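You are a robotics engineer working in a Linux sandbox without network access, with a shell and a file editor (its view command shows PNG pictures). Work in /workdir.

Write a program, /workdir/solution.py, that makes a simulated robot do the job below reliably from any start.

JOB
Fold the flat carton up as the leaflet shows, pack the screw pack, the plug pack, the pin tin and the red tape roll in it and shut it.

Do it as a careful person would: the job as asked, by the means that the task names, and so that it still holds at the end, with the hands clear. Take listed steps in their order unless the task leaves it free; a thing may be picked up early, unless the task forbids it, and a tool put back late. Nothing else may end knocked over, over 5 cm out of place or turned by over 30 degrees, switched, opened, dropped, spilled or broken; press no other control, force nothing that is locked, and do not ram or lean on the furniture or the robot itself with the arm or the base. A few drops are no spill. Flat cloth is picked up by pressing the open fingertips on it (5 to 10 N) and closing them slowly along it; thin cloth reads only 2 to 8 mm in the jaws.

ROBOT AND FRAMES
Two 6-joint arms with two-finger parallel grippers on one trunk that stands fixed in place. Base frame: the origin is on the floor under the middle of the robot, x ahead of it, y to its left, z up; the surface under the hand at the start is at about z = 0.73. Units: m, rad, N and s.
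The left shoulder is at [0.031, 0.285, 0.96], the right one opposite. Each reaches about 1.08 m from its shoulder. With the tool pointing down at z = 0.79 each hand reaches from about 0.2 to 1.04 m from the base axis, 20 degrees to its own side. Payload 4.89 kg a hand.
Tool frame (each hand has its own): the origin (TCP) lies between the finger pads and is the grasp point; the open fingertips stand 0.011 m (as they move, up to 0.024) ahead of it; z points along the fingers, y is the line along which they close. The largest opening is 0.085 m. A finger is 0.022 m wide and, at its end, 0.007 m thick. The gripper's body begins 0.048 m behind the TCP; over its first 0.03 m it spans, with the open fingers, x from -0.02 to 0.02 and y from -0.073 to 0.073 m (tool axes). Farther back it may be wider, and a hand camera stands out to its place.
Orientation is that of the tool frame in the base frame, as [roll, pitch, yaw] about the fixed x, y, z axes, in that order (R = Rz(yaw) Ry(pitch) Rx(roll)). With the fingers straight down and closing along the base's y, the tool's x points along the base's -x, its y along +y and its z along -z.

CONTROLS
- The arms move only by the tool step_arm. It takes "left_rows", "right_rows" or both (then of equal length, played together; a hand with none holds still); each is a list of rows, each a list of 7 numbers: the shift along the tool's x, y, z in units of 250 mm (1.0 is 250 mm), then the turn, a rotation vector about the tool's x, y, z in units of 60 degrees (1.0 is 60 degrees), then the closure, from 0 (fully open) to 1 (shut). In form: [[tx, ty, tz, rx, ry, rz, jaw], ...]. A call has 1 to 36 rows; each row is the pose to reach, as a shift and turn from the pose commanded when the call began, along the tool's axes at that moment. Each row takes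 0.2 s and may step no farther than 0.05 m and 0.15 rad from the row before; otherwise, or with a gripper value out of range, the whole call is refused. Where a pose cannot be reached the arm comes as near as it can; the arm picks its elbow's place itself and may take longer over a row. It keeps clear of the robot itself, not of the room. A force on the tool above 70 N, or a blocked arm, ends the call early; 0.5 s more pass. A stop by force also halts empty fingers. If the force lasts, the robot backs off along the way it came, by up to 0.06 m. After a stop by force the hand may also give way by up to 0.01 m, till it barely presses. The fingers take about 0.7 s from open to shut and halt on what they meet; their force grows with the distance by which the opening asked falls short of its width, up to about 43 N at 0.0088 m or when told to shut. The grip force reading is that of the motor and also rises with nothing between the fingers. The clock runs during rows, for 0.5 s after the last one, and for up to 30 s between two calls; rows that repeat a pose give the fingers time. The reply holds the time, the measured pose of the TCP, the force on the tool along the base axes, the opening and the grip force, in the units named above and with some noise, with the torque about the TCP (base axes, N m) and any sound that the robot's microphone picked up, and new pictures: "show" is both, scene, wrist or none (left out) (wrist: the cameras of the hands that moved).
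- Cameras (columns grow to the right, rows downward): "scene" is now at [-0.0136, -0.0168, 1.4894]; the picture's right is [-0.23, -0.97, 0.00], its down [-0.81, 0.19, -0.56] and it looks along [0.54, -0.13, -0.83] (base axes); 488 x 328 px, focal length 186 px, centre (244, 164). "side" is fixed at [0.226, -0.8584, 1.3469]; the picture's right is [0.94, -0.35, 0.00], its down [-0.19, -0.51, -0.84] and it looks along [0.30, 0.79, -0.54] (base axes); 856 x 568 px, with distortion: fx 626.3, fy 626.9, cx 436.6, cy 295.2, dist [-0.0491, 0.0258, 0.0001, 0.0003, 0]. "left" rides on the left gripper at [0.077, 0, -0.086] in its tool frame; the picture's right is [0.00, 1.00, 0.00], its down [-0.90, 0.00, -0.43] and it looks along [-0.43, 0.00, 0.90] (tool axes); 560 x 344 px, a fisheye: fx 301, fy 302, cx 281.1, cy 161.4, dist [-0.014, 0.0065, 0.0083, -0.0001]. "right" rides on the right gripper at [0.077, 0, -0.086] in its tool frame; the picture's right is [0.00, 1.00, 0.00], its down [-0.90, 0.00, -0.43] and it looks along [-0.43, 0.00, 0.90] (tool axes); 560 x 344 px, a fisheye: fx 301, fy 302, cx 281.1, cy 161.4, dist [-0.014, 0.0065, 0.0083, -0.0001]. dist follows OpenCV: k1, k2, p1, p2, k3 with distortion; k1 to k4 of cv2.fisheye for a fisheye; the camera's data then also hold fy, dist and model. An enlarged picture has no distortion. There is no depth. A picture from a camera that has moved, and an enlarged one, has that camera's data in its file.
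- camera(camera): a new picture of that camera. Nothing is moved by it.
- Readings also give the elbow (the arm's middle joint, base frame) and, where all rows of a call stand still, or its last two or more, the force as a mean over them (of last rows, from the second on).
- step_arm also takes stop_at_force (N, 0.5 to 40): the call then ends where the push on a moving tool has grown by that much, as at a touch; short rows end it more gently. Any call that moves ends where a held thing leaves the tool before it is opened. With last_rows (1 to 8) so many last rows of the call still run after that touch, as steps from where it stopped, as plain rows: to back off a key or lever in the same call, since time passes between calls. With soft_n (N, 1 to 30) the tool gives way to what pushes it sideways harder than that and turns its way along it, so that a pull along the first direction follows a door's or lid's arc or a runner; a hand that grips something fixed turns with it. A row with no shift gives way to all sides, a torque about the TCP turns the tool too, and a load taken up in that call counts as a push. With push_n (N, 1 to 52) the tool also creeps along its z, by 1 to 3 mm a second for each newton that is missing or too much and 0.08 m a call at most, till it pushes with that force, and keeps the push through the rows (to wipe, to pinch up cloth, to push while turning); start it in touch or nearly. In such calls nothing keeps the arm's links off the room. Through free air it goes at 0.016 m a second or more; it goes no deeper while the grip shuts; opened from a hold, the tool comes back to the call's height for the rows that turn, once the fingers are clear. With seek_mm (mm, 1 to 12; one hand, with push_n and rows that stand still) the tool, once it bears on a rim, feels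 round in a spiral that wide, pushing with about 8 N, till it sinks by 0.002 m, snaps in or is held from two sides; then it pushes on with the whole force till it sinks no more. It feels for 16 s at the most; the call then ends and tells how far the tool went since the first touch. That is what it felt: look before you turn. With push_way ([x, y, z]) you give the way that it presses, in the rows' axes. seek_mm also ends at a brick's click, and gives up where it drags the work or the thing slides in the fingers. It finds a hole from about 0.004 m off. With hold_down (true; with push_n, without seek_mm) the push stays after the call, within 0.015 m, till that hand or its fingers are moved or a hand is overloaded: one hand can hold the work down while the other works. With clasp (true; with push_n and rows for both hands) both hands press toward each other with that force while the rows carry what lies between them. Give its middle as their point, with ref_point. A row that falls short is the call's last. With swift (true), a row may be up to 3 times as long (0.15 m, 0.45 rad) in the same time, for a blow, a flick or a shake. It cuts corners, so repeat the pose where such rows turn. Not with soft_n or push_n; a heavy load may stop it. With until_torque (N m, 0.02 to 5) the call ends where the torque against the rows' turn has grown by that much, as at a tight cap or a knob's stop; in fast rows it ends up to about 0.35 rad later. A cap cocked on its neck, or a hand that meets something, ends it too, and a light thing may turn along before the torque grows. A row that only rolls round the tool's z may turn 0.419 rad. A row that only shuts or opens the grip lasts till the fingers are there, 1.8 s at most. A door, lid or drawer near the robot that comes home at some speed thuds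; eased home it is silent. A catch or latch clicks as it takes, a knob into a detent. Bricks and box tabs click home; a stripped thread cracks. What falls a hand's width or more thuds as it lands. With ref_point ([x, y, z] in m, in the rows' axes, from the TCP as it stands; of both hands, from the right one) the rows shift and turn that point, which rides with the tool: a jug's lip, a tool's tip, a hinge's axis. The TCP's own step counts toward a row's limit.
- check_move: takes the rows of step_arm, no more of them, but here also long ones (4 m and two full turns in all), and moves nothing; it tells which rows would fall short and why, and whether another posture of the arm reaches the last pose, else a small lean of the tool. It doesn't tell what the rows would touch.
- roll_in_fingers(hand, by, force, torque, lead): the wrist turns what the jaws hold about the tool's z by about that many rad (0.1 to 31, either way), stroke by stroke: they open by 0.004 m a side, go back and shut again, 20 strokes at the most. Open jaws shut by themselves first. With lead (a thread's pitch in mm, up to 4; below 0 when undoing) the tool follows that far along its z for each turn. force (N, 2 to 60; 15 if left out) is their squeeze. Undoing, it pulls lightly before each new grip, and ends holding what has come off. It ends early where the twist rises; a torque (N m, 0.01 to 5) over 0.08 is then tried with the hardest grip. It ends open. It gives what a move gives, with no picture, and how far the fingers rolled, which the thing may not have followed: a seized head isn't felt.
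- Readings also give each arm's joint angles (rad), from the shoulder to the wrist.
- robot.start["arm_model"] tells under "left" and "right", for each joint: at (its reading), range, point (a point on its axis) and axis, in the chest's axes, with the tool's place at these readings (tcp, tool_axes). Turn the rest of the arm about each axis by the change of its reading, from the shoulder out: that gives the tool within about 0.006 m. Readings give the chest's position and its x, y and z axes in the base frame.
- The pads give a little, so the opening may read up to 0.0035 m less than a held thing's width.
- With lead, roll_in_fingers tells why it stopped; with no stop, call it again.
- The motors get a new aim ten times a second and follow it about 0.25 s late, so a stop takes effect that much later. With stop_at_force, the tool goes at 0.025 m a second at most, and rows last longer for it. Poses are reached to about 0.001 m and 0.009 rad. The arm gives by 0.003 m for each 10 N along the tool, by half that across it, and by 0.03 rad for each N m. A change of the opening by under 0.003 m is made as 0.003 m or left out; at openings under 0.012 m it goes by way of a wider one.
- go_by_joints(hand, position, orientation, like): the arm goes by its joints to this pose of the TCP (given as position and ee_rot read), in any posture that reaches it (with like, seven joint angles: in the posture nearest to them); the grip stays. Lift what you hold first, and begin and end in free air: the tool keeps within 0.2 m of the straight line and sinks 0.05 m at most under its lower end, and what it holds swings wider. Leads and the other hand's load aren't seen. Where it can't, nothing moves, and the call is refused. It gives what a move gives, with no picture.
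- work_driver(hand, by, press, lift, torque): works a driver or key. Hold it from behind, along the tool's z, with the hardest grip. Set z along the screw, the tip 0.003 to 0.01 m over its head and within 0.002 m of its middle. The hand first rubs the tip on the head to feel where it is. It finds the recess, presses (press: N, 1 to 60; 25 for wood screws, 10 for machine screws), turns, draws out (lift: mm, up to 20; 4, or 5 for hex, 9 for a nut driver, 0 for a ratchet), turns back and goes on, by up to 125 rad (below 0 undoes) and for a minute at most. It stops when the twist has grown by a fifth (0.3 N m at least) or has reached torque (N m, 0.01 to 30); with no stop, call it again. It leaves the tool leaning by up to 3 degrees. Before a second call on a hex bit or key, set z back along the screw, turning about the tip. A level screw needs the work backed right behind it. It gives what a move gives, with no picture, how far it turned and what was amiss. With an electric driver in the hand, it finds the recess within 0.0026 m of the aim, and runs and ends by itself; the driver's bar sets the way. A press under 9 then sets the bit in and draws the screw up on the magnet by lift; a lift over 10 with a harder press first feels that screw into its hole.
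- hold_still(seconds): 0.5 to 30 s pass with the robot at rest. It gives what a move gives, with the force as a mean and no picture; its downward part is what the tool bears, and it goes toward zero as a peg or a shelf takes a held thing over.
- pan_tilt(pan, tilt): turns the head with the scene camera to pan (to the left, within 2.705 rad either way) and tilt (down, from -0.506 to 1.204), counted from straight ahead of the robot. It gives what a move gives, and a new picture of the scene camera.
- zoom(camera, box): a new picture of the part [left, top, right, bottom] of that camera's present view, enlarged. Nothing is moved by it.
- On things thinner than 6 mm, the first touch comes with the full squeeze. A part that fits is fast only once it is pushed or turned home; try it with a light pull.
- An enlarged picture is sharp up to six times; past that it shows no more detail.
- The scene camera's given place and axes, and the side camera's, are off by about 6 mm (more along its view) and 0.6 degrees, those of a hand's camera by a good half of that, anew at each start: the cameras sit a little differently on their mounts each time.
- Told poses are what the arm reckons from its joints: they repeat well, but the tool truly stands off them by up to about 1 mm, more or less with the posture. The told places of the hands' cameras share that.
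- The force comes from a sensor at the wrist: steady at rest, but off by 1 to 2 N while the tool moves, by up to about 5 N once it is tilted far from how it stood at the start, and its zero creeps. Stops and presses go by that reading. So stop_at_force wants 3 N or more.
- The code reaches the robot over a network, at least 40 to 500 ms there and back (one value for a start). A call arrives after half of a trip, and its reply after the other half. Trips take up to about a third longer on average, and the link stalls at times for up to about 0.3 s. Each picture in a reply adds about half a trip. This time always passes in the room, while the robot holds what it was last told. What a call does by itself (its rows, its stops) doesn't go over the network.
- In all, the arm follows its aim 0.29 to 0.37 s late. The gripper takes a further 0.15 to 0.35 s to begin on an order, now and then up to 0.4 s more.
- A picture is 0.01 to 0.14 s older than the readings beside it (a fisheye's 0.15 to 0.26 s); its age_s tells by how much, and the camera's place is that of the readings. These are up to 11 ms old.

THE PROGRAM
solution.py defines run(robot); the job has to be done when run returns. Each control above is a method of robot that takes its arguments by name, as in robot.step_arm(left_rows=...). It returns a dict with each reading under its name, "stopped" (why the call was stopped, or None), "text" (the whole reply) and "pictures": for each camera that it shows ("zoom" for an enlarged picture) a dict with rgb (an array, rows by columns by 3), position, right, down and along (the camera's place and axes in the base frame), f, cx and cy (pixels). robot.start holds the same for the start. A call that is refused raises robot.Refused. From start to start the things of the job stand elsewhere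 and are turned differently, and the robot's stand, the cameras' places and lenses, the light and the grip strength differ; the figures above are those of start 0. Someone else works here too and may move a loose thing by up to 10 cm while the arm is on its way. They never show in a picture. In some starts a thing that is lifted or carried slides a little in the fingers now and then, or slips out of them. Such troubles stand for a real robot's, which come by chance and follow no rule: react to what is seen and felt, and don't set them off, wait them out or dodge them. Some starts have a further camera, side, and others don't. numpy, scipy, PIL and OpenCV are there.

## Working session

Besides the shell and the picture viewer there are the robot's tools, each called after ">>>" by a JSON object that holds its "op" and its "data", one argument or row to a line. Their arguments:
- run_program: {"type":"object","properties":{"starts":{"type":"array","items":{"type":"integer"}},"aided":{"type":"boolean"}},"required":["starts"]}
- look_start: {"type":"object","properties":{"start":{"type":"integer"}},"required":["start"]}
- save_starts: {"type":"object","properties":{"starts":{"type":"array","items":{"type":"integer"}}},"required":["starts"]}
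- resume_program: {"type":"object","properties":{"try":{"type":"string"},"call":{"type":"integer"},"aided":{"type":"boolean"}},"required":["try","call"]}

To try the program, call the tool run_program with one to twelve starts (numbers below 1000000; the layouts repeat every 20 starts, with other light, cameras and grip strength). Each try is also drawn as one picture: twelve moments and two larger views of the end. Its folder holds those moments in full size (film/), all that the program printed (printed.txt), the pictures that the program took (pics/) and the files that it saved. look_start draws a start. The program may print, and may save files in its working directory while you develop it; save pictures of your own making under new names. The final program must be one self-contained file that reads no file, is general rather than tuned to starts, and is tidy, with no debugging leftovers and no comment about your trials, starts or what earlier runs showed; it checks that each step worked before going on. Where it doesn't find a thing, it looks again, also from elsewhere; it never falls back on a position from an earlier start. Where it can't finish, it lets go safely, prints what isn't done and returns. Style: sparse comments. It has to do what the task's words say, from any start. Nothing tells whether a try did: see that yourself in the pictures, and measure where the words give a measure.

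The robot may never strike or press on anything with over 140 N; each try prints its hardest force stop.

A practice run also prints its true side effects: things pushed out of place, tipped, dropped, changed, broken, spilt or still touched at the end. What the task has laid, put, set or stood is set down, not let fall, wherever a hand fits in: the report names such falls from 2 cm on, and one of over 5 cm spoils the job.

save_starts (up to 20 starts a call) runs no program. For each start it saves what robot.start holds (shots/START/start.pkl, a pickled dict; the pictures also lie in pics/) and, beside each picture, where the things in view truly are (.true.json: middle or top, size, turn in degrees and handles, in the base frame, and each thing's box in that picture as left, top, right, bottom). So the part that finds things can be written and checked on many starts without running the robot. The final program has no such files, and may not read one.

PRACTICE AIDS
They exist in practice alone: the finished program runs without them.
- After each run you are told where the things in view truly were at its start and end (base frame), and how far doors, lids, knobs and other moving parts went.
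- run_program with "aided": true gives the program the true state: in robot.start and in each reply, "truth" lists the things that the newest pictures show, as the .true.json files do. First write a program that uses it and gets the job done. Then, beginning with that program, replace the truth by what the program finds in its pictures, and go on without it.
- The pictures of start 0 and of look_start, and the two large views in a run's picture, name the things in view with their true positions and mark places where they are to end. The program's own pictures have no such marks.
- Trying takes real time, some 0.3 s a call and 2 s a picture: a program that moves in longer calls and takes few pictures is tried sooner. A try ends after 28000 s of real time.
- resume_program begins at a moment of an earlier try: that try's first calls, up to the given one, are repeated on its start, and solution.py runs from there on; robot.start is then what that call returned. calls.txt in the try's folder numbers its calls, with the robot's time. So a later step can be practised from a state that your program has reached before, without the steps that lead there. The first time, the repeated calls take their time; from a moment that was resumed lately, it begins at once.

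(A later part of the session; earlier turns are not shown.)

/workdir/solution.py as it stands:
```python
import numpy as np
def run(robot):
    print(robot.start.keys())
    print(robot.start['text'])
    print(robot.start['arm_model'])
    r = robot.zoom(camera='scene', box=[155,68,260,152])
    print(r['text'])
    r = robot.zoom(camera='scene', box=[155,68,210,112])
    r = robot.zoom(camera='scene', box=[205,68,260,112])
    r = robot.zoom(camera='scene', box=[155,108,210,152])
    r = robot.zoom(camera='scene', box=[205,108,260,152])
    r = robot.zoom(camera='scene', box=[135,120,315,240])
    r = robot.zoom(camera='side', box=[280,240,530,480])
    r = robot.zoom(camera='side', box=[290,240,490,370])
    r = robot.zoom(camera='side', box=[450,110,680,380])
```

View /workdir/runs/002_start0/pics/001_zoom.png

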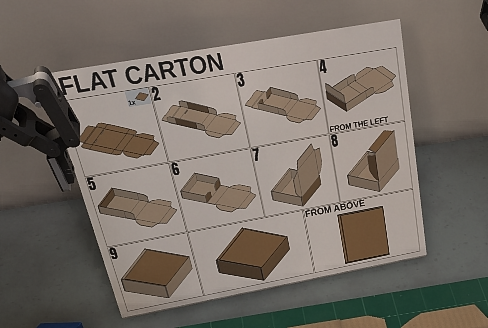

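View /workdir/runs/002_start0/pics/006_zoom.png

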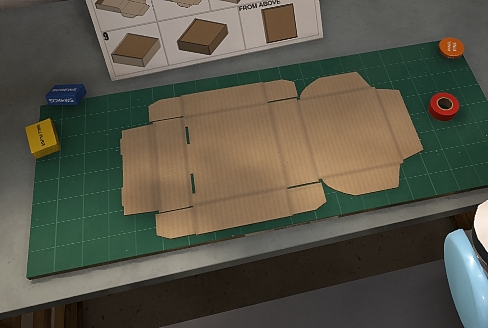

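View /workdir/runs/002_start0/pics/007_zoom.png

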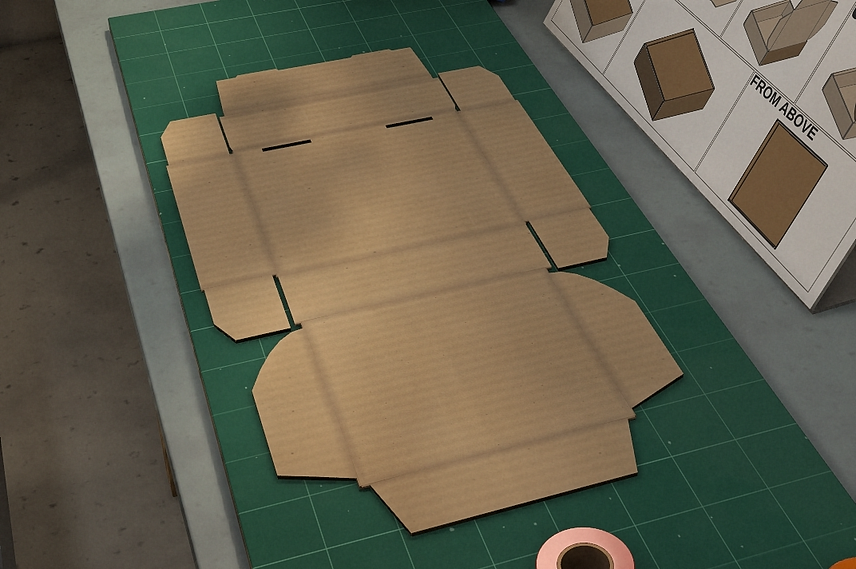

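View /workdir/runs/002_start0/pics/008_zoom.png

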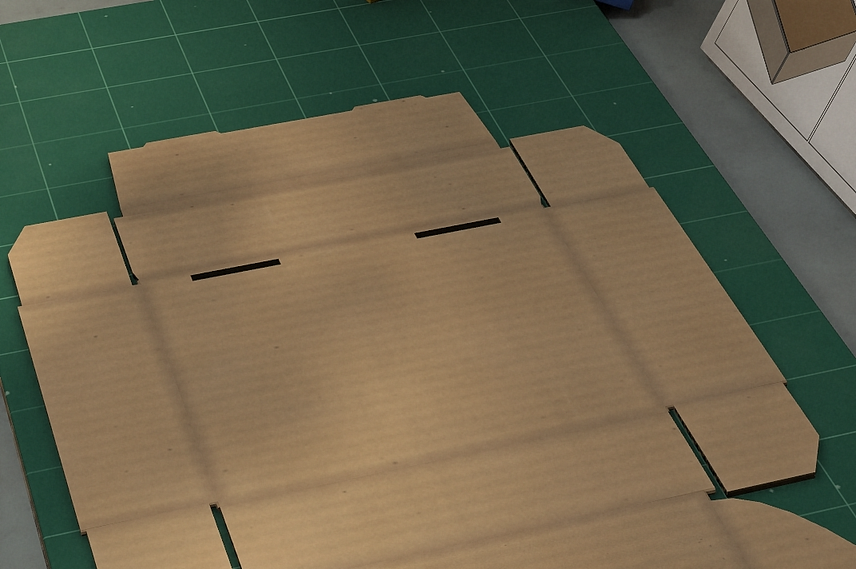

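View /workdir/runs/002_start0/film.png

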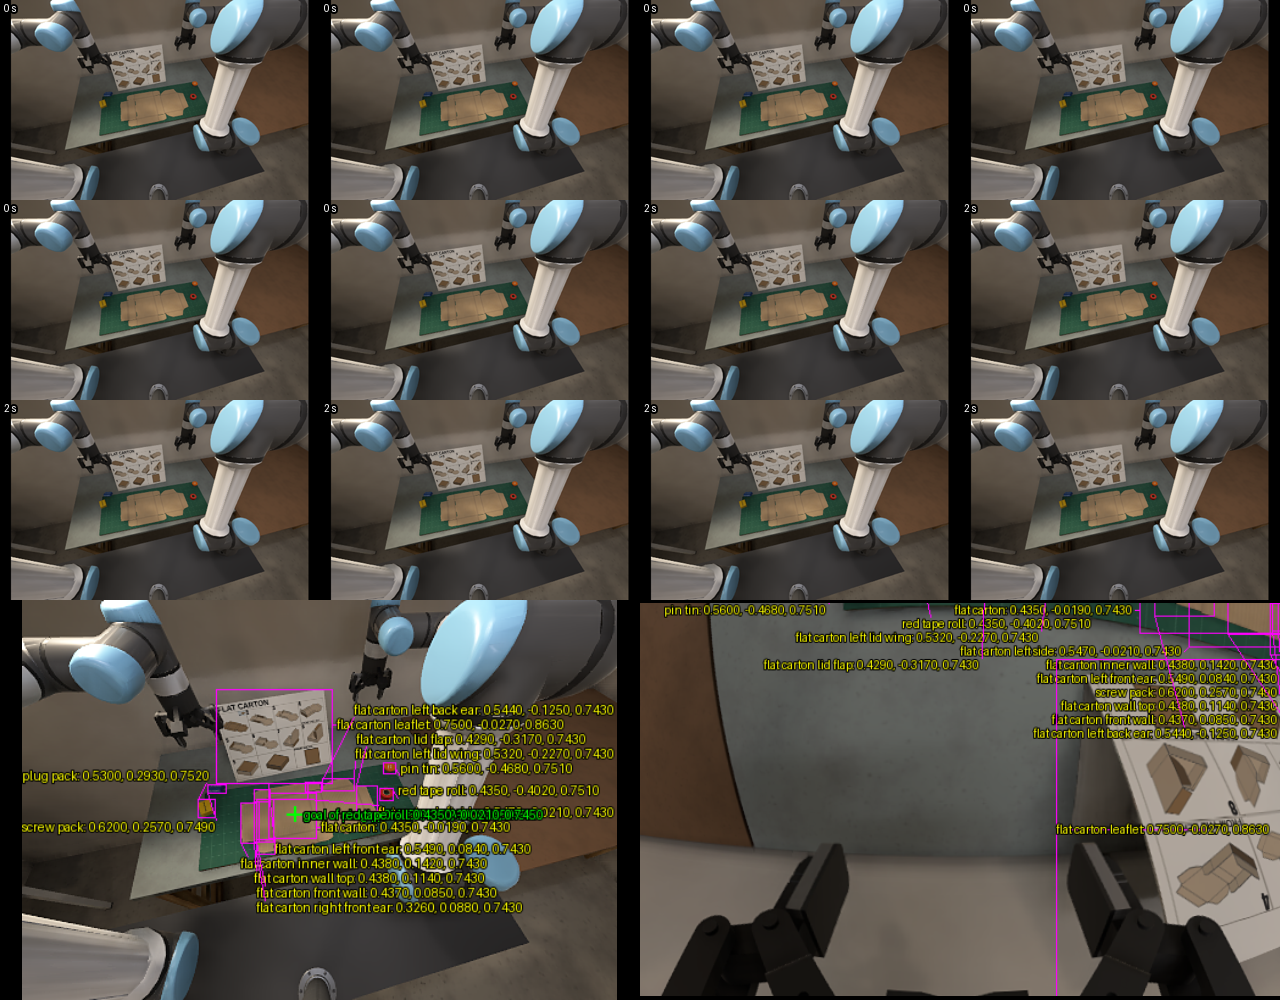

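```bash
cd /workdir; cat > show_starts.py <<'EOF'
import json, glob, pickle, numpy as np
from PIL import Image
for s in range(20):
    th={}
    for f in glob.glob(f'shots/{s}/pics/*.true.json'):
        for t in json.load(open(f))['things']:
            th[t['name']]=t
    st=pickle.load(open(f'shots/{s}/start.pkl','rb'))
    print('==',s, 'L',st['left_position'],'R',st['right_position'],st['chest position'],st['head pan, tilt'], st['chest axes'][0])
    for n,t in th.items():
        if 'moves' in t: continue
        print('   ',n,t.get('centre',t.get('top')),t.get('size'),t.get('yaw'),t.get('tilt'),t.get('foot_top_z'))
ims=[Image.open(f'shots/{s}/pics/000_scene.png') for s in range(20)]
for k in range(2):
    W=Image.new('RGB',(488*3,328*4))
    for i,im in enumerate(ims[k*12:k*12+12]): W.paste(im,((i%3)*488,(i//3)*328))
    W.save(f'pics/all{k}.png')
W=Image.new('RGB',(488*2,328*2))
for i in range(4): W.paste(Image.open(f'runs/002_start0/pics/00{i+2}_zoom.png'),((i%2)*488,(i//2)*328))
W.resize((488*3,328*3),Image.LANCZOS).save('pics/leaf.png')
EOF
python3 show_starts.py
```

```text
== 0 L [0.5289, 0.1831, 1.0629] R [0.707, -0.3748, 1.0027] [-0.0, 0.0, 0.96] [-0.229, 0.977] [1.0, 0.0004, 0.0]
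    flat carton [0.435, -0.019, 0.743] [0.173, 0.158, 0.003] 179.0 0 [0.742, 0.745]
    screw pack [0.62, 0.257, 0.749] [0.056, 0.04, 0.02] -106.0 22 [0.73, 0.768]
    flat carton inside [0.435, -0.021, 0.745] [0.146, 0.121] 179.0 None None
    plug pack [0.53, 0.293, 0.752] [0.058, 0.042, 0.02] -166.0 0 [0.742, 0.762]
    pin tin [0.56, -0.468, 0.751] [0.048, 0.048, 0.019] -23.0 0 [0.742, 0.761]
    red tape roll [0.435, -0.402, 0.751] [0.05, 0.05, 0.019] -80.0 0 [0.742, 0.761]
    flat carton leaflet [0.75, -0.027, 0.863] [0.42, 0.193, 0.265] -88.0 0 [0.73, 0.995]
== 1 L [0.6671, 0.3583, 1.0225] R [0.5285, -0.1871, 1.035] [0.0002, 0.0, 0.9598] [0.016, 0.876] [1.0, 0.0, 0.0]
    flat carton [0.537, 0.037, 0.743] [0.173, 0.158, 0.003] -179.0 0 [0.742, 0.745]
    screw pack [0.795, 0.207, 0.75] [0.056, 0.04, 0.02] -44.0 19 [0.73, 0.771]
    flat carton inside [0.537, 0.036, 0.745] [0.146, 0.121] -179.0 None None
    plug pack [0.703, 0.329, 0.748] [0.058, 0.042, 0.02] 63.0 14 [0.73, 0.766]
    pin tin [0.752, -0.28, 0.751] [0.048, 0.048, 0.019] 30.0 0 [0.742, 0.761]
    red tape roll [0.772, -0.354, 0.751] [0.05, 0.05, 0.019] 178.0 0 [0.742, 0.761]
    flat carton board [0.63, -0.088, 0.736] [0.8, 0.32, 0.012] -90.0 0 [0.73, 0.742]
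== 2 L [0.635, 0.3112, 1.0729] R [0.702, -0.2348, 0.9891] [0.0001, 0.0, 0.96] [0.187, 1.023] [1.0, 0.0, 0.0]
    flat carton [0.423, -0.034, 0.743] [0.173, 0.158, 0.003] -14.0 0 [0.742, 0.745]
    screw pack [0.49, 0.412, 0.752] [0.056, 0.04, 0.02] 10.0 0 [0.742, 0.762]
    flat carton inside [0.424, -0.033, 0.745] [0.146, 0.121] -14.0 None None
    plug pack [0.37, 0.332, 0.752] [0.058, 0.042, 0.02] 11.0 0 [0.742, 0.762]
    pin tin [0.424, -0.284, 0.751] [0.048, 0.048, 0.019] -162.0 0 [0.742, 0.761]
    red tape roll [0.579, -0.179, 0.751] [0.05, 0.05, 0.019] 10.0 0 [0.742, 0.761]
    flat carton leaflet [0.783, 0.046, 0.863] [0.42, 0.193, 0.265] -90.0 0 [0.73, 0.995]
== 3 L [0.6745, 0.2641, 0.9894] R [0.5182, -0.2128, 1.0588] [-0.0001, 0.0, 0.9601] [0.07, 0.841] [1.0, 0.0, 0.0]
    flat carton [0.614, 0.056, 0.743] [0.173, 0.158, 0.003] 179.0 0 [0.742, 0.745]
    screw pack [0.797, 0.322, 0.749] [0.056, 0.04, 0.02] -135.0 17 [0.73, 0.769]
    flat carton inside [0.614, 0.055, 0.745] [0.146, 0.121] 179.0 None None
    plug pack [0.584, 0.297, 0.752] [0.058, 0.042, 0.02] -38.0 0 [0.742, 0.762]
    pin tin [0.777, -0.283, 0.751] [0.048, 0.048, 0.019] -156.0 0 [0.742, 0.761]
    red tape roll [0.652, -0.309, 0.751] [0.05, 0.05, 0.019] 100.0 0 [0.742, 0.761]
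== 4 L [0.6769, 0.2413, 0.9929] R [0.5767, -0.2802, 1.0251] [-0.0, 0.0, 0.9599] [-0.051, 0.988] [1.0, 0.0, 0.0]
    flat carton [0.442, -0.046, 0.743] [0.173, 0.158, 0.003] 168.0 0 [0.742, 0.745]
    screw pack [0.469, 0.226, 0.752] [0.056, 0.04, 0.02] -35.0 0 [0.742, 0.762]
    flat carton inside [0.442, -0.048, 0.745] [0.146, 0.121] 168.0 None None
    plug pack [0.575, 0.258, 0.752] [0.058, 0.042, 0.02] 73.0 0 [0.742, 0.762]
    pin tin [0.619, -0.38, 0.751] [0.048, 0.048, 0.019] -149.0 0 [0.742, 0.761]
    red tape roll [0.491, -0.405, 0.751] [0.05, 0.05, 0.019] 44.0 0 [0.742, 0.761]
    flat carton board [0.498, -0.096, 0.736] [0.8, 0.32, 0.012] -93.0 0 [0.73, 0.742]
== 5 L [0.5595, 0.2427, 1.0111] R [0.6443, -0.2107, 0.981] [0.0, 0.0002, 0.9599] [-0.012, 0.866] [1.0, 0.0, 0.0]
    flat carton [0.599, 0.039, 0.743] [0.173, 0.158, 0.003] 180.0 0 [0.742, 0.745]
    screw pack [0.776, 0.333, 0.751] [0.056, 0.04, 0.02] 72.0 24 [0.73, 0.771]
    flat carton inside [0.599, 0.037, 0.745] [0.146, 0.121] 180.0 None None
    plug pack [0.614, 0.364, 0.752] [0.058, 0.042, 0.02] -36.0 0 [0.742, 0.762]
    pin tin [0.713, -0.332, 0.751] [0.048, 0.048, 0.019] -106.0 0 [0.742, 0.761]
    red tape roll [0.581, -0.331, 0.751] [0.05, 0.05, 0.019] 38.0 0 [0.742, 0.761]
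== 6 L [0.6336, 0.2536, 1.0087] R [0.6838, -0.2622, 1.0063] [-0.0, -0.0, 0.9599] [-0.044, 0.869] [1.0, 0.0, 0.0]
    flat carton [0.598, 0.053, 0.743] [0.173, 0.158, 0.003] -178.0 0 [0.742, 0.745]
    screw pack [0.721, 0.245, 0.752] [0.056, 0.04, 0.02] -174.0 0 [0.742, 0.762]
    flat carton inside [0.598, 0.051, 0.745] [0.146, 0.121] -178.0 None None
    plug pack [0.732, 0.402, 0.748] [0.058, 0.042, 0.02] -21.0 16 [0.73, 0.766]
    pin tin [0.744, -0.388, 0.751] [0.048, 0.048, 0.019] -132.0 0 [0.742, 0.761]
    red tape roll [0.718, -0.251, 0.751] [0.05, 0.05, 0.019] 77.0 0 [0.742, 0.761]
== 7 L [0.5337, 0.1702, 0.991] R [0.5669, -0.2125, 1.0208] [0.0001, 0.0002, 0.96] [-0.009, 0.873] [1.0, 0.0, 0.0]
    flat carton [0.588, 0.037, 0.743] [0.173, 0.158, 0.003] -180.0 0 [0.742, 0.745]
    screw pack [0.571, 0.271, 0.752] [0.056, 0.04, 0.02] 8.0 0 [0.742, 0.762]
    flat carton inside [0.588, 0.035, 0.745] [0.146, 0.121] -180.0 None None
    plug pack [0.641, 0.339, 0.752] [0.058, 0.042, 0.02] -3.0 0 [0.742, 0.762]
    pin tin [0.697, -0.434, 0.751] [0.048, 0.048, 0.019] 55.0 0 [0.742, 0.761]
    red tape roll [0.558, -0.349, 0.751] [0.05, 0.05, 0.019] 60.0 0 [0.742, 0.761]
== 8 L [0.6874, 0.3241, 1.0342] R [0.7116, -0.2299, 0.9938] [0.0001, 0.0, 0.96] [0.0, 0.84] [1.0, 0.0, 0.0]
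    flat carton [0.622, 0.014, 0.743] [0.173, 0.158, 0.003] -177.0 0 [0.742, 0.745]
    screw pack [0.792, 0.316, 0.752] [0.056, 0.04, 0.02] -107.0 0 [0.742, 0.762]
    flat carton inside [0.622, 0.013, 0.745] [0.146, 0.121] -177.0 None None
    plug pack [0.661, 0.405, 0.749] [0.058, 0.042, 0.02] 74.0 15 [0.73, 0.767]
    pin tin [0.814, -0.297, 0.751] [0.048, 0.048, 0.019] 162.0 0 [0.742, 0.761]
    red tape roll [0.655, -0.367, 0.751] [0.05, 0.05, 0.019] -39.0 0 [0.742, 0.761]
    flat carton board [0.657, -0.009, 0.736] [0.8, 0.32, 0.012] -87.0 0 [0.73, 0.742]
== 9 L [0.6845, 0.3411, 1.0227] R [0.6432, -0.1701, 0.9782] [0.0, -0.0001, 0.9599] [0.012, 0.902] [1.0, 0.0004, 0.0]
    flat carton [0.581, 0.096, 0.743] [0.173, 0.158, 0.003] 164.0 0 [0.742, 0.745]
    screw pack [0.51, 0.339, 0.752] [0.056, 0.04, 0.02] -88.0 0 [0.742, 0.762]
    flat carton inside [0.58, 0.094, 0.745] [0.146, 0.121] 164.0 None None
    plug pack [0.596, 0.385, 0.752] [0.058, 0.042, 0.02] 37.0 0 [0.742, 0.762]
    pin tin [0.515, -0.322, 0.751] [0.048, 0.048, 0.019] -31.0 0 [0.742, 0.761]
    red tape roll [0.677, -0.325, 0.751] [0.05, 0.05, 0.019] 135.0 0 [0.742, 0.761]
    flat carton board [0.577, 0.026, 0.736] [0.8, 0.32, 0.012] -91.0 0 [0.73, 0.742]
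== 10 L [0.6273, 0.3943, 1.0513] R [0.5249, -0.1966, 1.031] [0.0, -0.0001, 0.9601] [-0.026, 0.904] [1.0, 0.0, 0.0]
    flat carton [0.573, 0.092, 0.743] [0.173, 0.158, 0.003] -180.0 0 [0.742, 0.745]
    screw pack [0.623, 0.333, 0.752] [0.056, 0.04, 0.02] 131.0 0 [0.742, 0.762]
    flat carton inside [0.573, 0.09, 0.745] [0.146, 0.121] -180.0 None None
    plug pack [0.662, 0.436, 0.748] [0.058, 0.042, 0.02] -85.0 16 [0.73, 0.766]
    pin tin [0.59, -0.277, 0.751] [0.048, 0.048, 0.019] 165.0 0 [0.742, 0.761]
    red tape roll [0.603, -0.39, 0.748] [0.05, 0.05, 0.019] -169.0 23 [0.728, 0.768]
== 11 L [0.6427, 0.1956, 1.0227] R [0.5313, -0.2855, 1.0448] [0.0001, 0.0002, 0.96] [-0.033, 0.951] [1.0, 0.0, 0.0]
    flat carton [0.488, -0.123, 0.743] [0.173, 0.158, 0.003] -13.0 0 [0.742, 0.745]
    screw pack [0.604, 0.305, 0.752] [0.056, 0.04, 0.02] -3.0 0 [0.742, 0.762]
    flat carton inside [0.488, -0.122, 0.745] [0.146, 0.121] -13.0 None None
    plug pack [0.469, 0.301, 0.752] [0.058, 0.042, 0.02] 34.0 0 [0.742, 0.762]
    pin tin [0.622, -0.355, 0.751] [0.048, 0.048, 0.019] 140.0 0 [0.742, 0.761]
    red tape roll [0.489, -0.437, 0.751] [0.05, 0.05, 0.019] 87.0 0 [0.742, 0.761]
    flat carton leaflet [0.813, 0.097, 0.863] [0.42, 0.193, 0.265] -89.0 0 [0.73, 0.995]
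== 12 L [0.638, 0.2742, 1.0464] R [0.6187, -0.2171, 1.083] [0.0, -0.0, 0.96] [-0.023, 0.876] [1.0, 0.0, 0.0]
    flat carton [0.615, 0.068, 0.743] [0.173, 0.158, 0.003] -179.0 0 [0.742, 0.745]
    screw pack [0.585, 0.368, 0.752] [0.056, 0.04, 0.02] 132.0 0 [0.742, 0.762]
    flat carton inside [0.615, 0.066, 0.745] [0.146, 0.121] -179.0 None None
    plug pack [0.711, 0.411, 0.747] [0.058, 0.042, 0.02] -177.0 21 [0.73, 0.765]
    pin tin [0.686, -0.324, 0.751] [0.048, 0.048, 0.019] -121.0 0 [0.742, 0.761]
    red tape roll [0.576, -0.379, 0.751] [0.05, 0.05, 0.019] -87.0 0 [0.742, 0.761]
== 13 L [0.6465, 0.2857, 1.0448] R [0.6849, -0.2795, 0.9984] [-0.0001, 0.0, 0.9602] [0.0, 0.977] [1.0, 0.0, 0.0]
    flat carton [0.457, 0.064, 0.743] [0.173, 0.158, 0.003] 179.0 0 [0.742, 0.745]
    screw pack [0.607, 0.357, 0.752] [0.056, 0.04, 0.02] 15.0 0 [0.742, 0.762]
    flat carton inside [0.457, 0.062, 0.745] [0.146, 0.121] 179.0 None None
    plug pack [0.486, 0.356, 0.752] [0.058, 0.042, 0.02] 134.0 0 [0.742, 0.762]
    pin tin [0.566, -0.425, 0.747] [0.048, 0.048, 0.019] -158.0 20 [0.727, 0.767]
    red tape roll [0.491, -0.37, 0.751] [0.05, 0.05, 0.019] 164.0 0 [0.742, 0.761]
    flat carton leaflet [0.764, -0.077, 0.863] [0.42, 0.193, 0.265] -90.0 0 [0.73, 0.995]
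== 14 L [0.5083, 0.236, 1.0464] R [0.534, -0.1715, 1.0023] [0.0, 0.0001, 0.9599] [-0.052, 0.998] [1.0, 0.0, 0.0]
    flat carton [0.505, 0.095, 0.743] [0.173, 0.158, 0.003] 180.0 0 [0.742, 0.745]
    screw pack [0.585, 0.417, 0.752] [0.056, 0.04, 0.02] -118.0 0 [0.742, 0.762]
    flat carton inside [0.505, 0.094, 0.745] [0.146, 0.121] 180.0 None None
    plug pack [0.442, 0.345, 0.752] [0.058, 0.042, 0.02] -62.0 0 [0.742, 0.762]
    pin tin [0.521, -0.392, 0.747] [0.048, 0.048, 0.019] 87.0 19 [0.729, 0.764]
    red tape roll [0.498, -0.264, 0.751] [0.05, 0.05, 0.019] -34.0 0 [0.742, 0.761]
== 15 L [0.6099, 0.4153, 0.9895] R [0.6912, -0.2194, 1.0001] [-0.0, -0.0001, 0.96] [0.058, 0.86] [1.0, 0.0, 0.0]
    flat carton [0.597, 0.134, 0.743] [0.173, 0.158, 0.003] -177.0 0 [0.742, 0.745]
    screw pack [0.729, 0.353, 0.752] [0.056, 0.04, 0.02] -53.0 0 [0.742, 0.762]
    flat carton inside [0.597, 0.133, 0.745] [0.146, 0.121] -177.0 None None
    plug pack [0.631, 0.424, 0.752] [0.058, 0.042, 0.02] -12.0 0 [0.742, 0.762]
    pin tin [0.78, -0.242, 0.751] [0.048, 0.048, 0.019] 40.0 0 [0.742, 0.761]
    red tape roll [0.658, -0.244, 0.751] [0.05, 0.05, 0.019] -81.0 0 [0.742, 0.761]
== 16 L [0.6244, 0.3632, 0.9859] R [0.5491, -0.1138, 1.0084] [-0.0, 0.0, 0.9601] [0.112, 0.916] [1.0, 0.0, 0.0]
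    flat carton [0.521, 0.135, 0.743] [0.173, 0.158, 0.003] -174.0 0 [0.742, 0.745]
    screw pack [0.43, 0.398, 0.752] [0.056, 0.04, 0.02] 161.0 0 [0.742, 0.762]
    flat carton inside [0.522, 0.133, 0.745] [0.146, 0.121] -174.0 None None
    plug pack [0.604, 0.384, 0.752] [0.058, 0.042, 0.02] -118.0 0 [0.742, 0.762]
    pin tin [0.687, -0.279, 0.749] [0.048, 0.048, 0.019] 142.0 26 [0.725, 0.772]
    red tape roll [0.495, -0.289, 0.751] [0.05, 0.05, 0.019] 18.0 0 [0.742, 0.761]
    flat carton board [0.504, 0.024, 0.736] [0.8, 0.32, 0.012] -87.0 0 [0.73, 0.742]
== 17 L [0.6438, 0.3813, 0.9912] R [0.548, -0.1178, 1.0553] [0.0, 0.0001, 0.96] [0.272, 0.768] [1.0, 0.0, 0.0]
    flat carton [0.609, 0.119, 0.743] [0.173, 0.158, 0.003] -180.0 0 [0.742, 0.745]
    screw pack [0.717, 0.422, 0.752] [0.056, 0.04, 0.02] 159.0 0 [0.742, 0.762]
    flat carton inside [0.609, 0.117, 0.745] [0.146, 0.121] -180.0 None None
    plug pack [0.563, 0.356, 0.752] [0.058, 0.042, 0.02] 11.0 0 [0.742, 0.762]
    pin tin [0.797, -0.267, 0.746] [0.048, 0.048, 0.019] -101.0 19 [0.728, 0.765]
    red tape roll [0.677, -0.264, 0.751] [0.05, 0.05, 0.019] -154.0 0 [0.742, 0.761]
== 18 L [0.6733, 0.3303, 1.079] R [0.5776, -0.2585, 1.0257] [0.0001, -0.0001, 0.9602] [-0.035, 0.983] [1.0, 0.0, 0.0]
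    flat carton [0.504, 0.033, 0.743] [0.173, 0.158, 0.003] -179.0 0 [0.742, 0.745]
    screw pack [0.679, 0.339, 0.749] [0.056, 0.04, 0.02] 163.0 16 [0.73, 0.767]
    flat carton inside [0.505, 0.032, 0.745] [0.146, 0.121] -179.0 None None
    plug pack [0.487, 0.374, 0.748] [0.058, 0.042, 0.02] 176.0 21 [0.73, 0.766]
    pin tin [0.689, -0.3, 0.749] [0.048, 0.048, 0.019] -137.0 29 [0.725, 0.774]
    red tape roll [0.46, -0.355, 0.751] [0.05, 0.05, 0.019] 24.0 0 [0.742, 0.761]
    flat carton board [0.516, -0.038, 0.736] [0.8, 0.32, 0.012] -89.0 0 [0.73, 0.742]
    flat carton leaflet [0.81, -0.034, 0.863] [0.42, 0.193, 0.265] -88.0 0 [0.73, 0.995]
== 19 L [0.5314, 0.1785, 1.0783] R [0.5256, -0.3391, 1.0018] [-0.0, 0.0, 0.9601] [-0.017, 0.948] [1.0, 0.0004, 0.0]
    flat carton [0.486, -0.125, 0.743] [0.173, 0.158, 0.003] -3.0 0 [0.742, 0.745]
    screw pack [0.498, 0.26, 0.752] [0.056, 0.04, 0.02] -108.0 0 [0.742, 0.762]
    flat carton inside [0.486, -0.124, 0.745] [0.146, 0.121] -3.0 None None
    plug pack [0.59, 0.36, 0.752] [0.058, 0.042, 0.02] 68.0 0 [0.742, 0.762]
    pin tin [0.624, -0.333, 0.751] [0.048, 0.048, 0.019] 38.0 0 [0.742, 0.761]
    red tape roll [0.513, -0.385, 0.751] [0.05, 0.05, 0.019] -146.0 0 [0.742, 0.761]
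```

View /workdir/pics/all0.png

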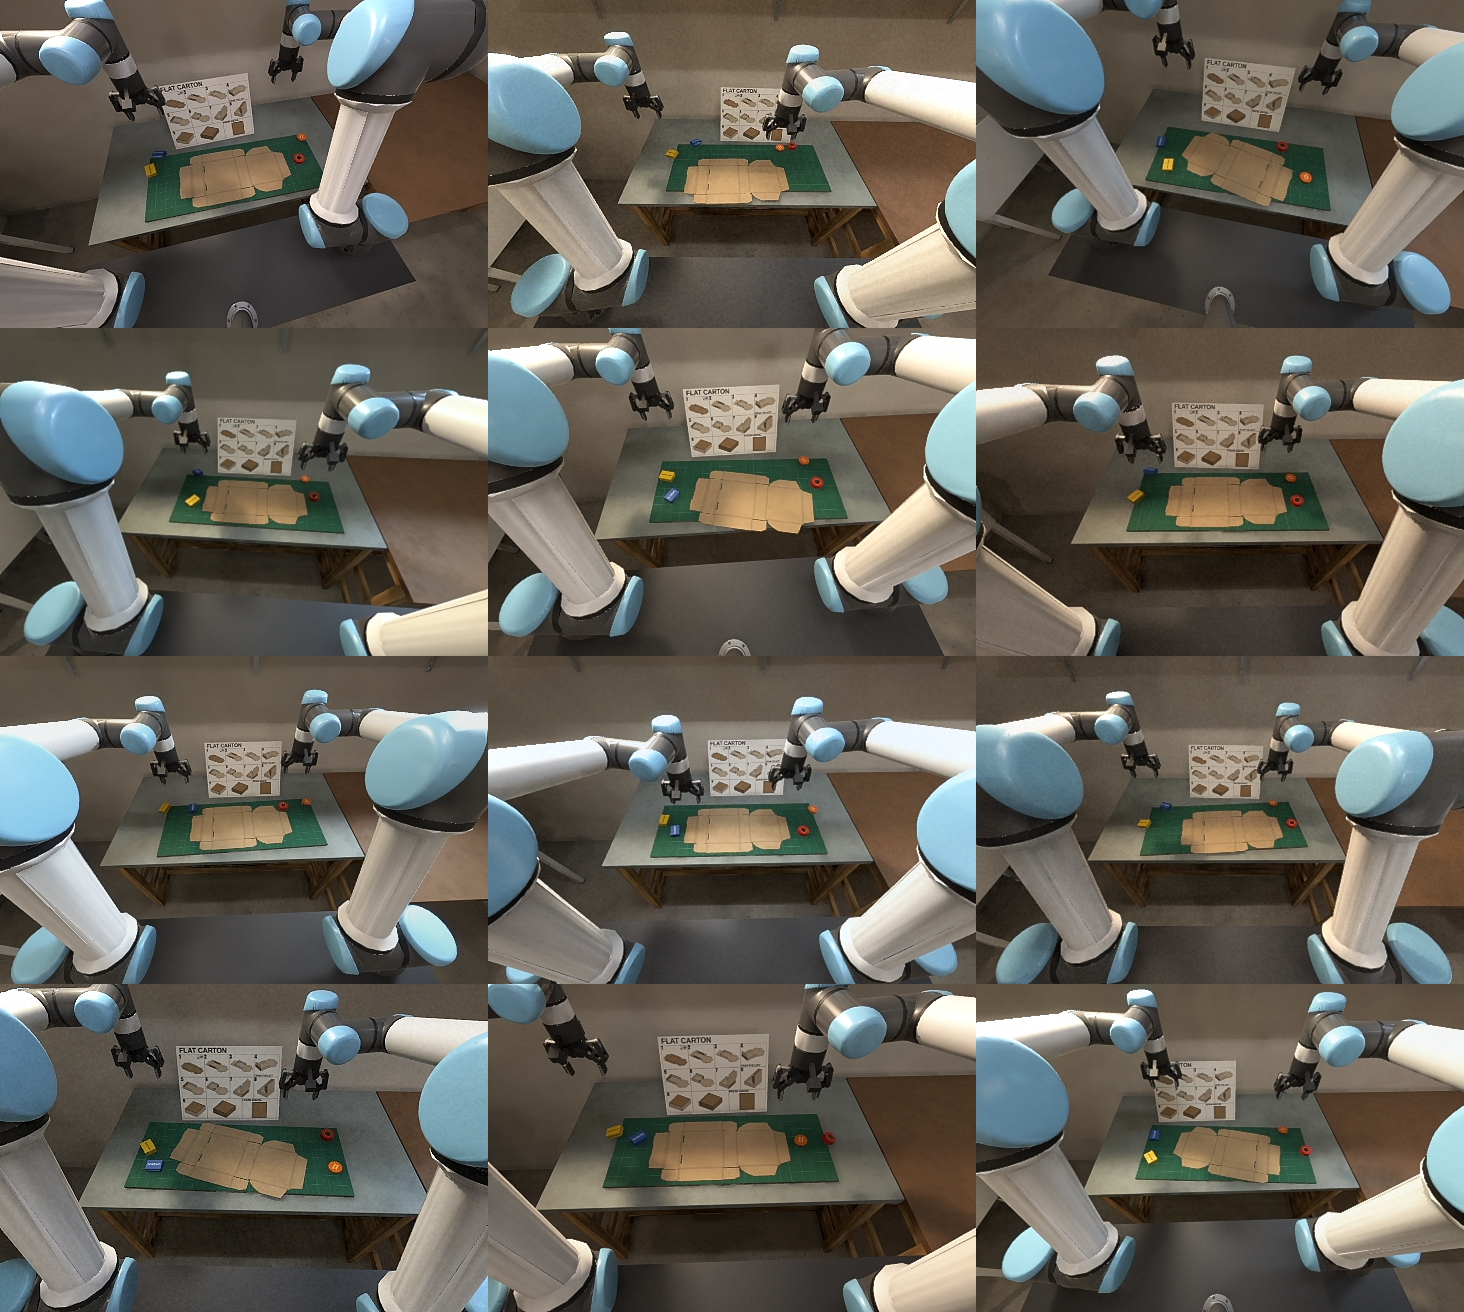

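View /workdir/pics/leaf.png

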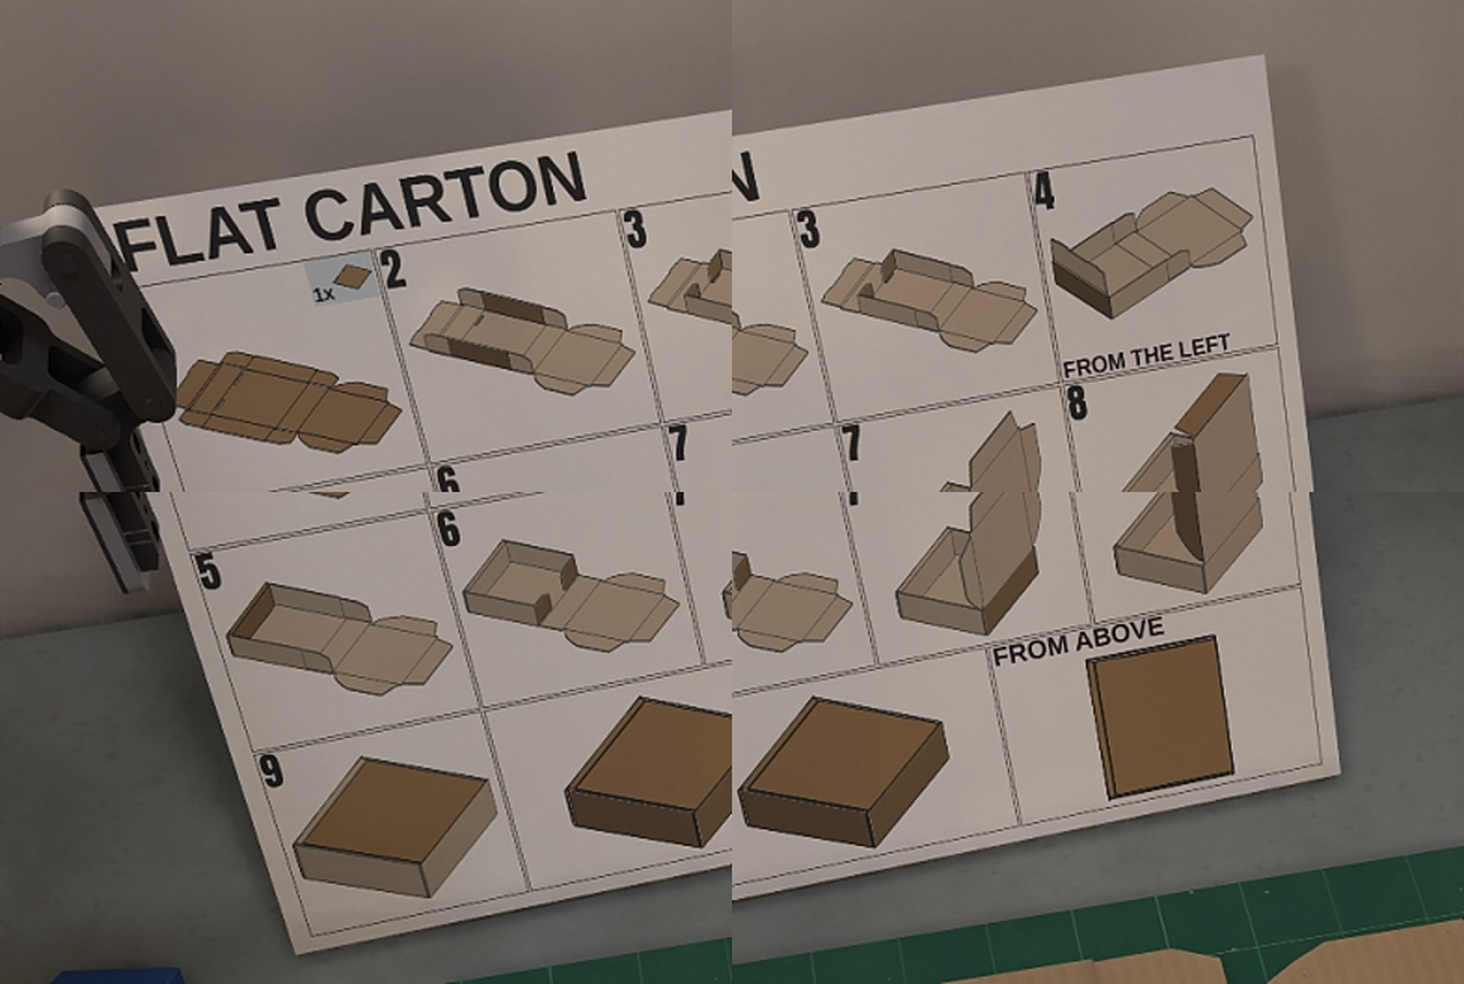

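```bash
cd /workdir; python3 - <<'EOF'
import pickle
st=pickle.load(open('shots/0/start.pkl','rb'))
for k,v in st.items():
    if k not in('pictures','text','arm_model','truth'): print(k,repr(v))
for k,v in st['pictures']['left'].items():
    if k!='rgb': print(k,repr(v))
EOF
cat runs/002_start0/pics/001_zoom.json; cat runs/002_start0/calls.txt
mkdir -p src
cat > src/base.py <<'EOF'
import numpy as np
import cv2
from scipy.spatial.transform import Rotation as Rot

HANDS = ('left', 'right')
UP = np.array([0.0, 0.0, 1.0])
rad = np.radians


def vec(*a):
    return np.array(a, float)


def unit(v):
    v = np.asarray(v, float)
    return v / np.linalg.norm(v)


def turn(axis, angle):
    return Rot.from_rotvec(unit(axis) * angle).as_matrix()


def rotvec(R):
    return Rot.from_matrix(R).as_rotvec()


def frame(z, x):
    """Tool axes with the fingers along z and the camera towards x."""
    z = unit(z)
    x = unit(np.asarray(x, float) - np.dot(x, z) * z)
    return np.column_stack([x, np.cross(z, x), z])


def tip_reach(gap):
    """How far the fingertips stand ahead of the TCP at this opening."""
    s = (gap / 2 - 0.005) / 0.057
    return 0.0105 + 0.057 * (np.sqrt(1 - s * s) - 0.753)


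class Pose:
    def __init__(self, p, R, gap):
        self.p, self.R, self.gap = np.array(p, float), np.array(R, float), float(gap)

    def moved(self, d=(0, 0, 0), gap=None):
        return Pose(self.p + d, self.R, self.gap if gap is None else gap)

    def towards(self, o, t):
        R = self.R @ Rot.from_rotvec(t * rotvec(self.R.T @ o.R)).as_matrix()
        return Pose(self.p + t * (o.p - self.p), R, self.gap + t * (o.gap - self.gap))


class Arms:
    """Moves both hands along lists of absolute poses."""

    def __init__(self, robot):
        self.robot = robot
        self.last = robot.start
        self.aim = {}
        for h in HANDS:
            self.aim[h] = self.pose(h)

    def pose(self, h):
        r = self.last
        R = Rot.from_euler('xyz', r[h + '_ee_rot']).as_matrix()
        return Pose(r[h + '_position'], R, min(r[h + '_finger_gap'], 0.085))

    def force(self, h):
        return np.array(self.last[h + '_force'], float)

    def sync(self, h):
        gap = self.aim[h].gap
        self.aim[h] = self.pose(h)
        self.aim[h].gap = gap

    def rows(self, h, poses):
        a = self.aim[h]
        return [[*map(float, a.R.T @ (q.p - a.p) / 0.25), *map(float, rotvec(a.R.T @ q.R) / rad(60)),
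                 float(np.clip(1 - q.gap / 0.085, 0, 1))] for q in poses]

    def play(self, paths, **kw):
        n = max(len(p) for p in paths.values())
        paths = {h: p + [p[-1]] * (n - len(p)) for h, p in paths.items()}
        for i in range(0, n, 36):
            part = {h: p[i:i + 36] for h, p in paths.items()}
            self.last = self.robot.step_arm(**{h + '_rows': self.rows(h, p) for h, p in part.items()}, **kw)
            for h, p in part.items():
                self.aim[h] = p[-1]
            if self.last['stopped']:
                for h in part:
                    self.sync(h)
                return self.last['stopped']
        return None

    def path(self, h, goals, step=0.03, swing=0.13):
        out, a = [], self.aim[h]
        for b in goals if isinstance(goals, list) else [goals]:
            n = max(1, int(np.ceil(max(np.linalg.norm(b.p - a.p) / step,
                                       np.linalg.norm(rotvec(a.R.T @ b.R)) / swing) - 1e-6)))
            out += [a.towards(b, (i + 1) / n) for i in range(n)]
            a = b
        return out

    def go(self, h, goals, step=0.03, swing=0.13, **kw):
        return self.play({h: self.path(h, goals, step, swing)}, **kw)
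EOF
cat > src/dbg.py <<'EOF'

import time as _time
_T0 = _time.time()
def show(A, tag='', hands=HANDS):
    r = A.last
    s = f"[{tag}] t={r['time']:.1f} rt={_time.time()-_T0:.0f} stop={r['stopped']}"
    for h in hands:
        q = A.pose(h)
        s += f"\n    {h[0]} p={np.round(q.p*1000,1)} err={np.round((q.p-A.aim[h].p)*1000,1)} rerr={np.round(np.degrees(rotvec(q.R@A.aim[h].R.T)),1)} F={r[h+'_force']} gap={r[h+'_finger_gap']*1000:.1f} gf={r[h+'_grasp_force']}"
    print(s)
TRUTH = {}
def truth(r, quiet=False):
    out = []
    for t in r.get('truth') or []:
        TRUTH[t['name'].replace('flat carton ', '')] = t
        if 'now' in t:
            out.append(f"{''.join(w[0] for w in t['name'].split()[2:])}={t['now']:.0f}")
        elif t['name'] == 'flat carton':
            out.append(f"C={t['centre']},{t['yaw']},tilt{t['tilt']}")
    if not quiet:
        print('    truth:', ' '.join(sorted(out)))
    return TRUTH
EOF
cat > exp.py <<'EOF'
def run(robot):
    A = Arms(robot)
    T = truth(robot.start)
    c = np.array(T['flat carton']['centre'])
    down = frame(-UP, (-1,0,0))
    A.go('right', Pose((0.5,-0.5,1.05), down, 0.085)); show(A,'park')
    for y in (0.1, -0.05, -0.22):
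        R = down @ turn((0,1,0), rad(25.5))
        cam = vec(c[0], y, 0.745+0.25)
        A.go('left', Pose(cam - R@vec(0.077,0,-0.086), R, 0.085)); show(A,'look',['left'])
        r = robot.camera(camera='left'); truth(r); print(r['pictures']['left']['along'])
        r = robot.zoom(camera='left', box=[140,60,420,260])
    A.go('left', Pose((c[0],c[1],0.79), down, 0.0)); show(A,'above',['left'])
    A.sync('left')
    A.go('left', Pose((c[0],c[1],0.76), down, 0.0), stop_at_force=4); show(A,'touch',['left']); print(A.last['text'])
    for i in range(3):
        A.go('left', A.aim['left'].moved((0,0,-0.001))); show(A,'deeper',['left'])
    r = robot.zoom(camera='side', box=[280,200,480,360])
    A.go('left', Pose((c[0],c[1],0.79), down, 0.0)); show(A,'above',['left'])
    A.go('left', Pose((c[0],c[1],0.79), down, 0.085)); show(A,'above',['left'])
    A.go('left', Pose((c[0],c[1],0.75), down, 0.085), stop_at_force=4); show(A,'touch',['left'])
    r = robot.zoom(camera='side', box=[280,200,480,360])
    A.go('left', Pose((c[0],c[1],0.85), down, 0.085)); show(A,'above',['left'])
EOF
cat src/base.py src/dbg.py exp.py > solution.py
```

```text
stopped None
time 0.0
left_position [0.5289, 0.1831, 1.0629]
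left_ee_rot [-3.14, 0.0, -3.14]
left_force [0.0, 0.0, 0.0]
left_ft_torque [0.0, 0.0, 0.0]
left_finger_gap 0.0851
left_grasp_force 0.0
left_joint angles [0.209, 0.056, 0.0, 1.717, 1.777, 1.569, 0.209]
left_elbow [0.0821, 0.408, 1.384]
right_position [0.707, -0.3748, 1.0027]
right_ee_rot [-3.14, 0.0, -3.14]
right_force [0.0, 0.0, 0.0]
right_ft_torque [0.0, 0.0, 0.0]
right_finger_gap 0.0851
right_grasp_force 0.1
right_joint angles [-0.138, 0.38, 0.0, 1.473, 1.855, 1.573, -0.14]
right_elbow [0.218, -0.4349, 1.354]
chest position [-0.0, 0.0, 0.96]
chest axes [[1.0, 0.0004, 0.0], [-0.0004, 1.0, 0.0], [0.0, 0.0, 1.0]]
head pan, tilt [-0.229, 0.977]
position array([0.4518, 0.184 , 1.1483])
right array([-6.0e-04,  1.0e+00, -1.7e-03])
down array([0.9021, 0.0013, 0.4314])
along array([ 0.4314, -0.0013, -0.9021])
f 301.0
cx 281.1
cy 161.4
fy 302.0
dist array([-0.014 ,  0.0065,  0.0083, -0.0001])
model 'fisheye'
age_s 0.234
{"position": [-0.0136, -0.0168, 1.4894], "right": [-0.2259, -0.9742, 0.0], "down": [-0.8079, 0.1873, -0.5588], "along": [0.5443, -0.1262, -0.8293], "f": 726.6, "cx": 386.5, "cy": 374.9, "age_s": 0.081}1 0.1 s zoom
2 0.3 s zoom
3 0.6 s zoom
4 0.8 s zoom
5 1.1 s zoom
6 1.4 s zoom
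7 1.6 s zoom
8 1.9 s zoom
9 2.2 s zoom
```

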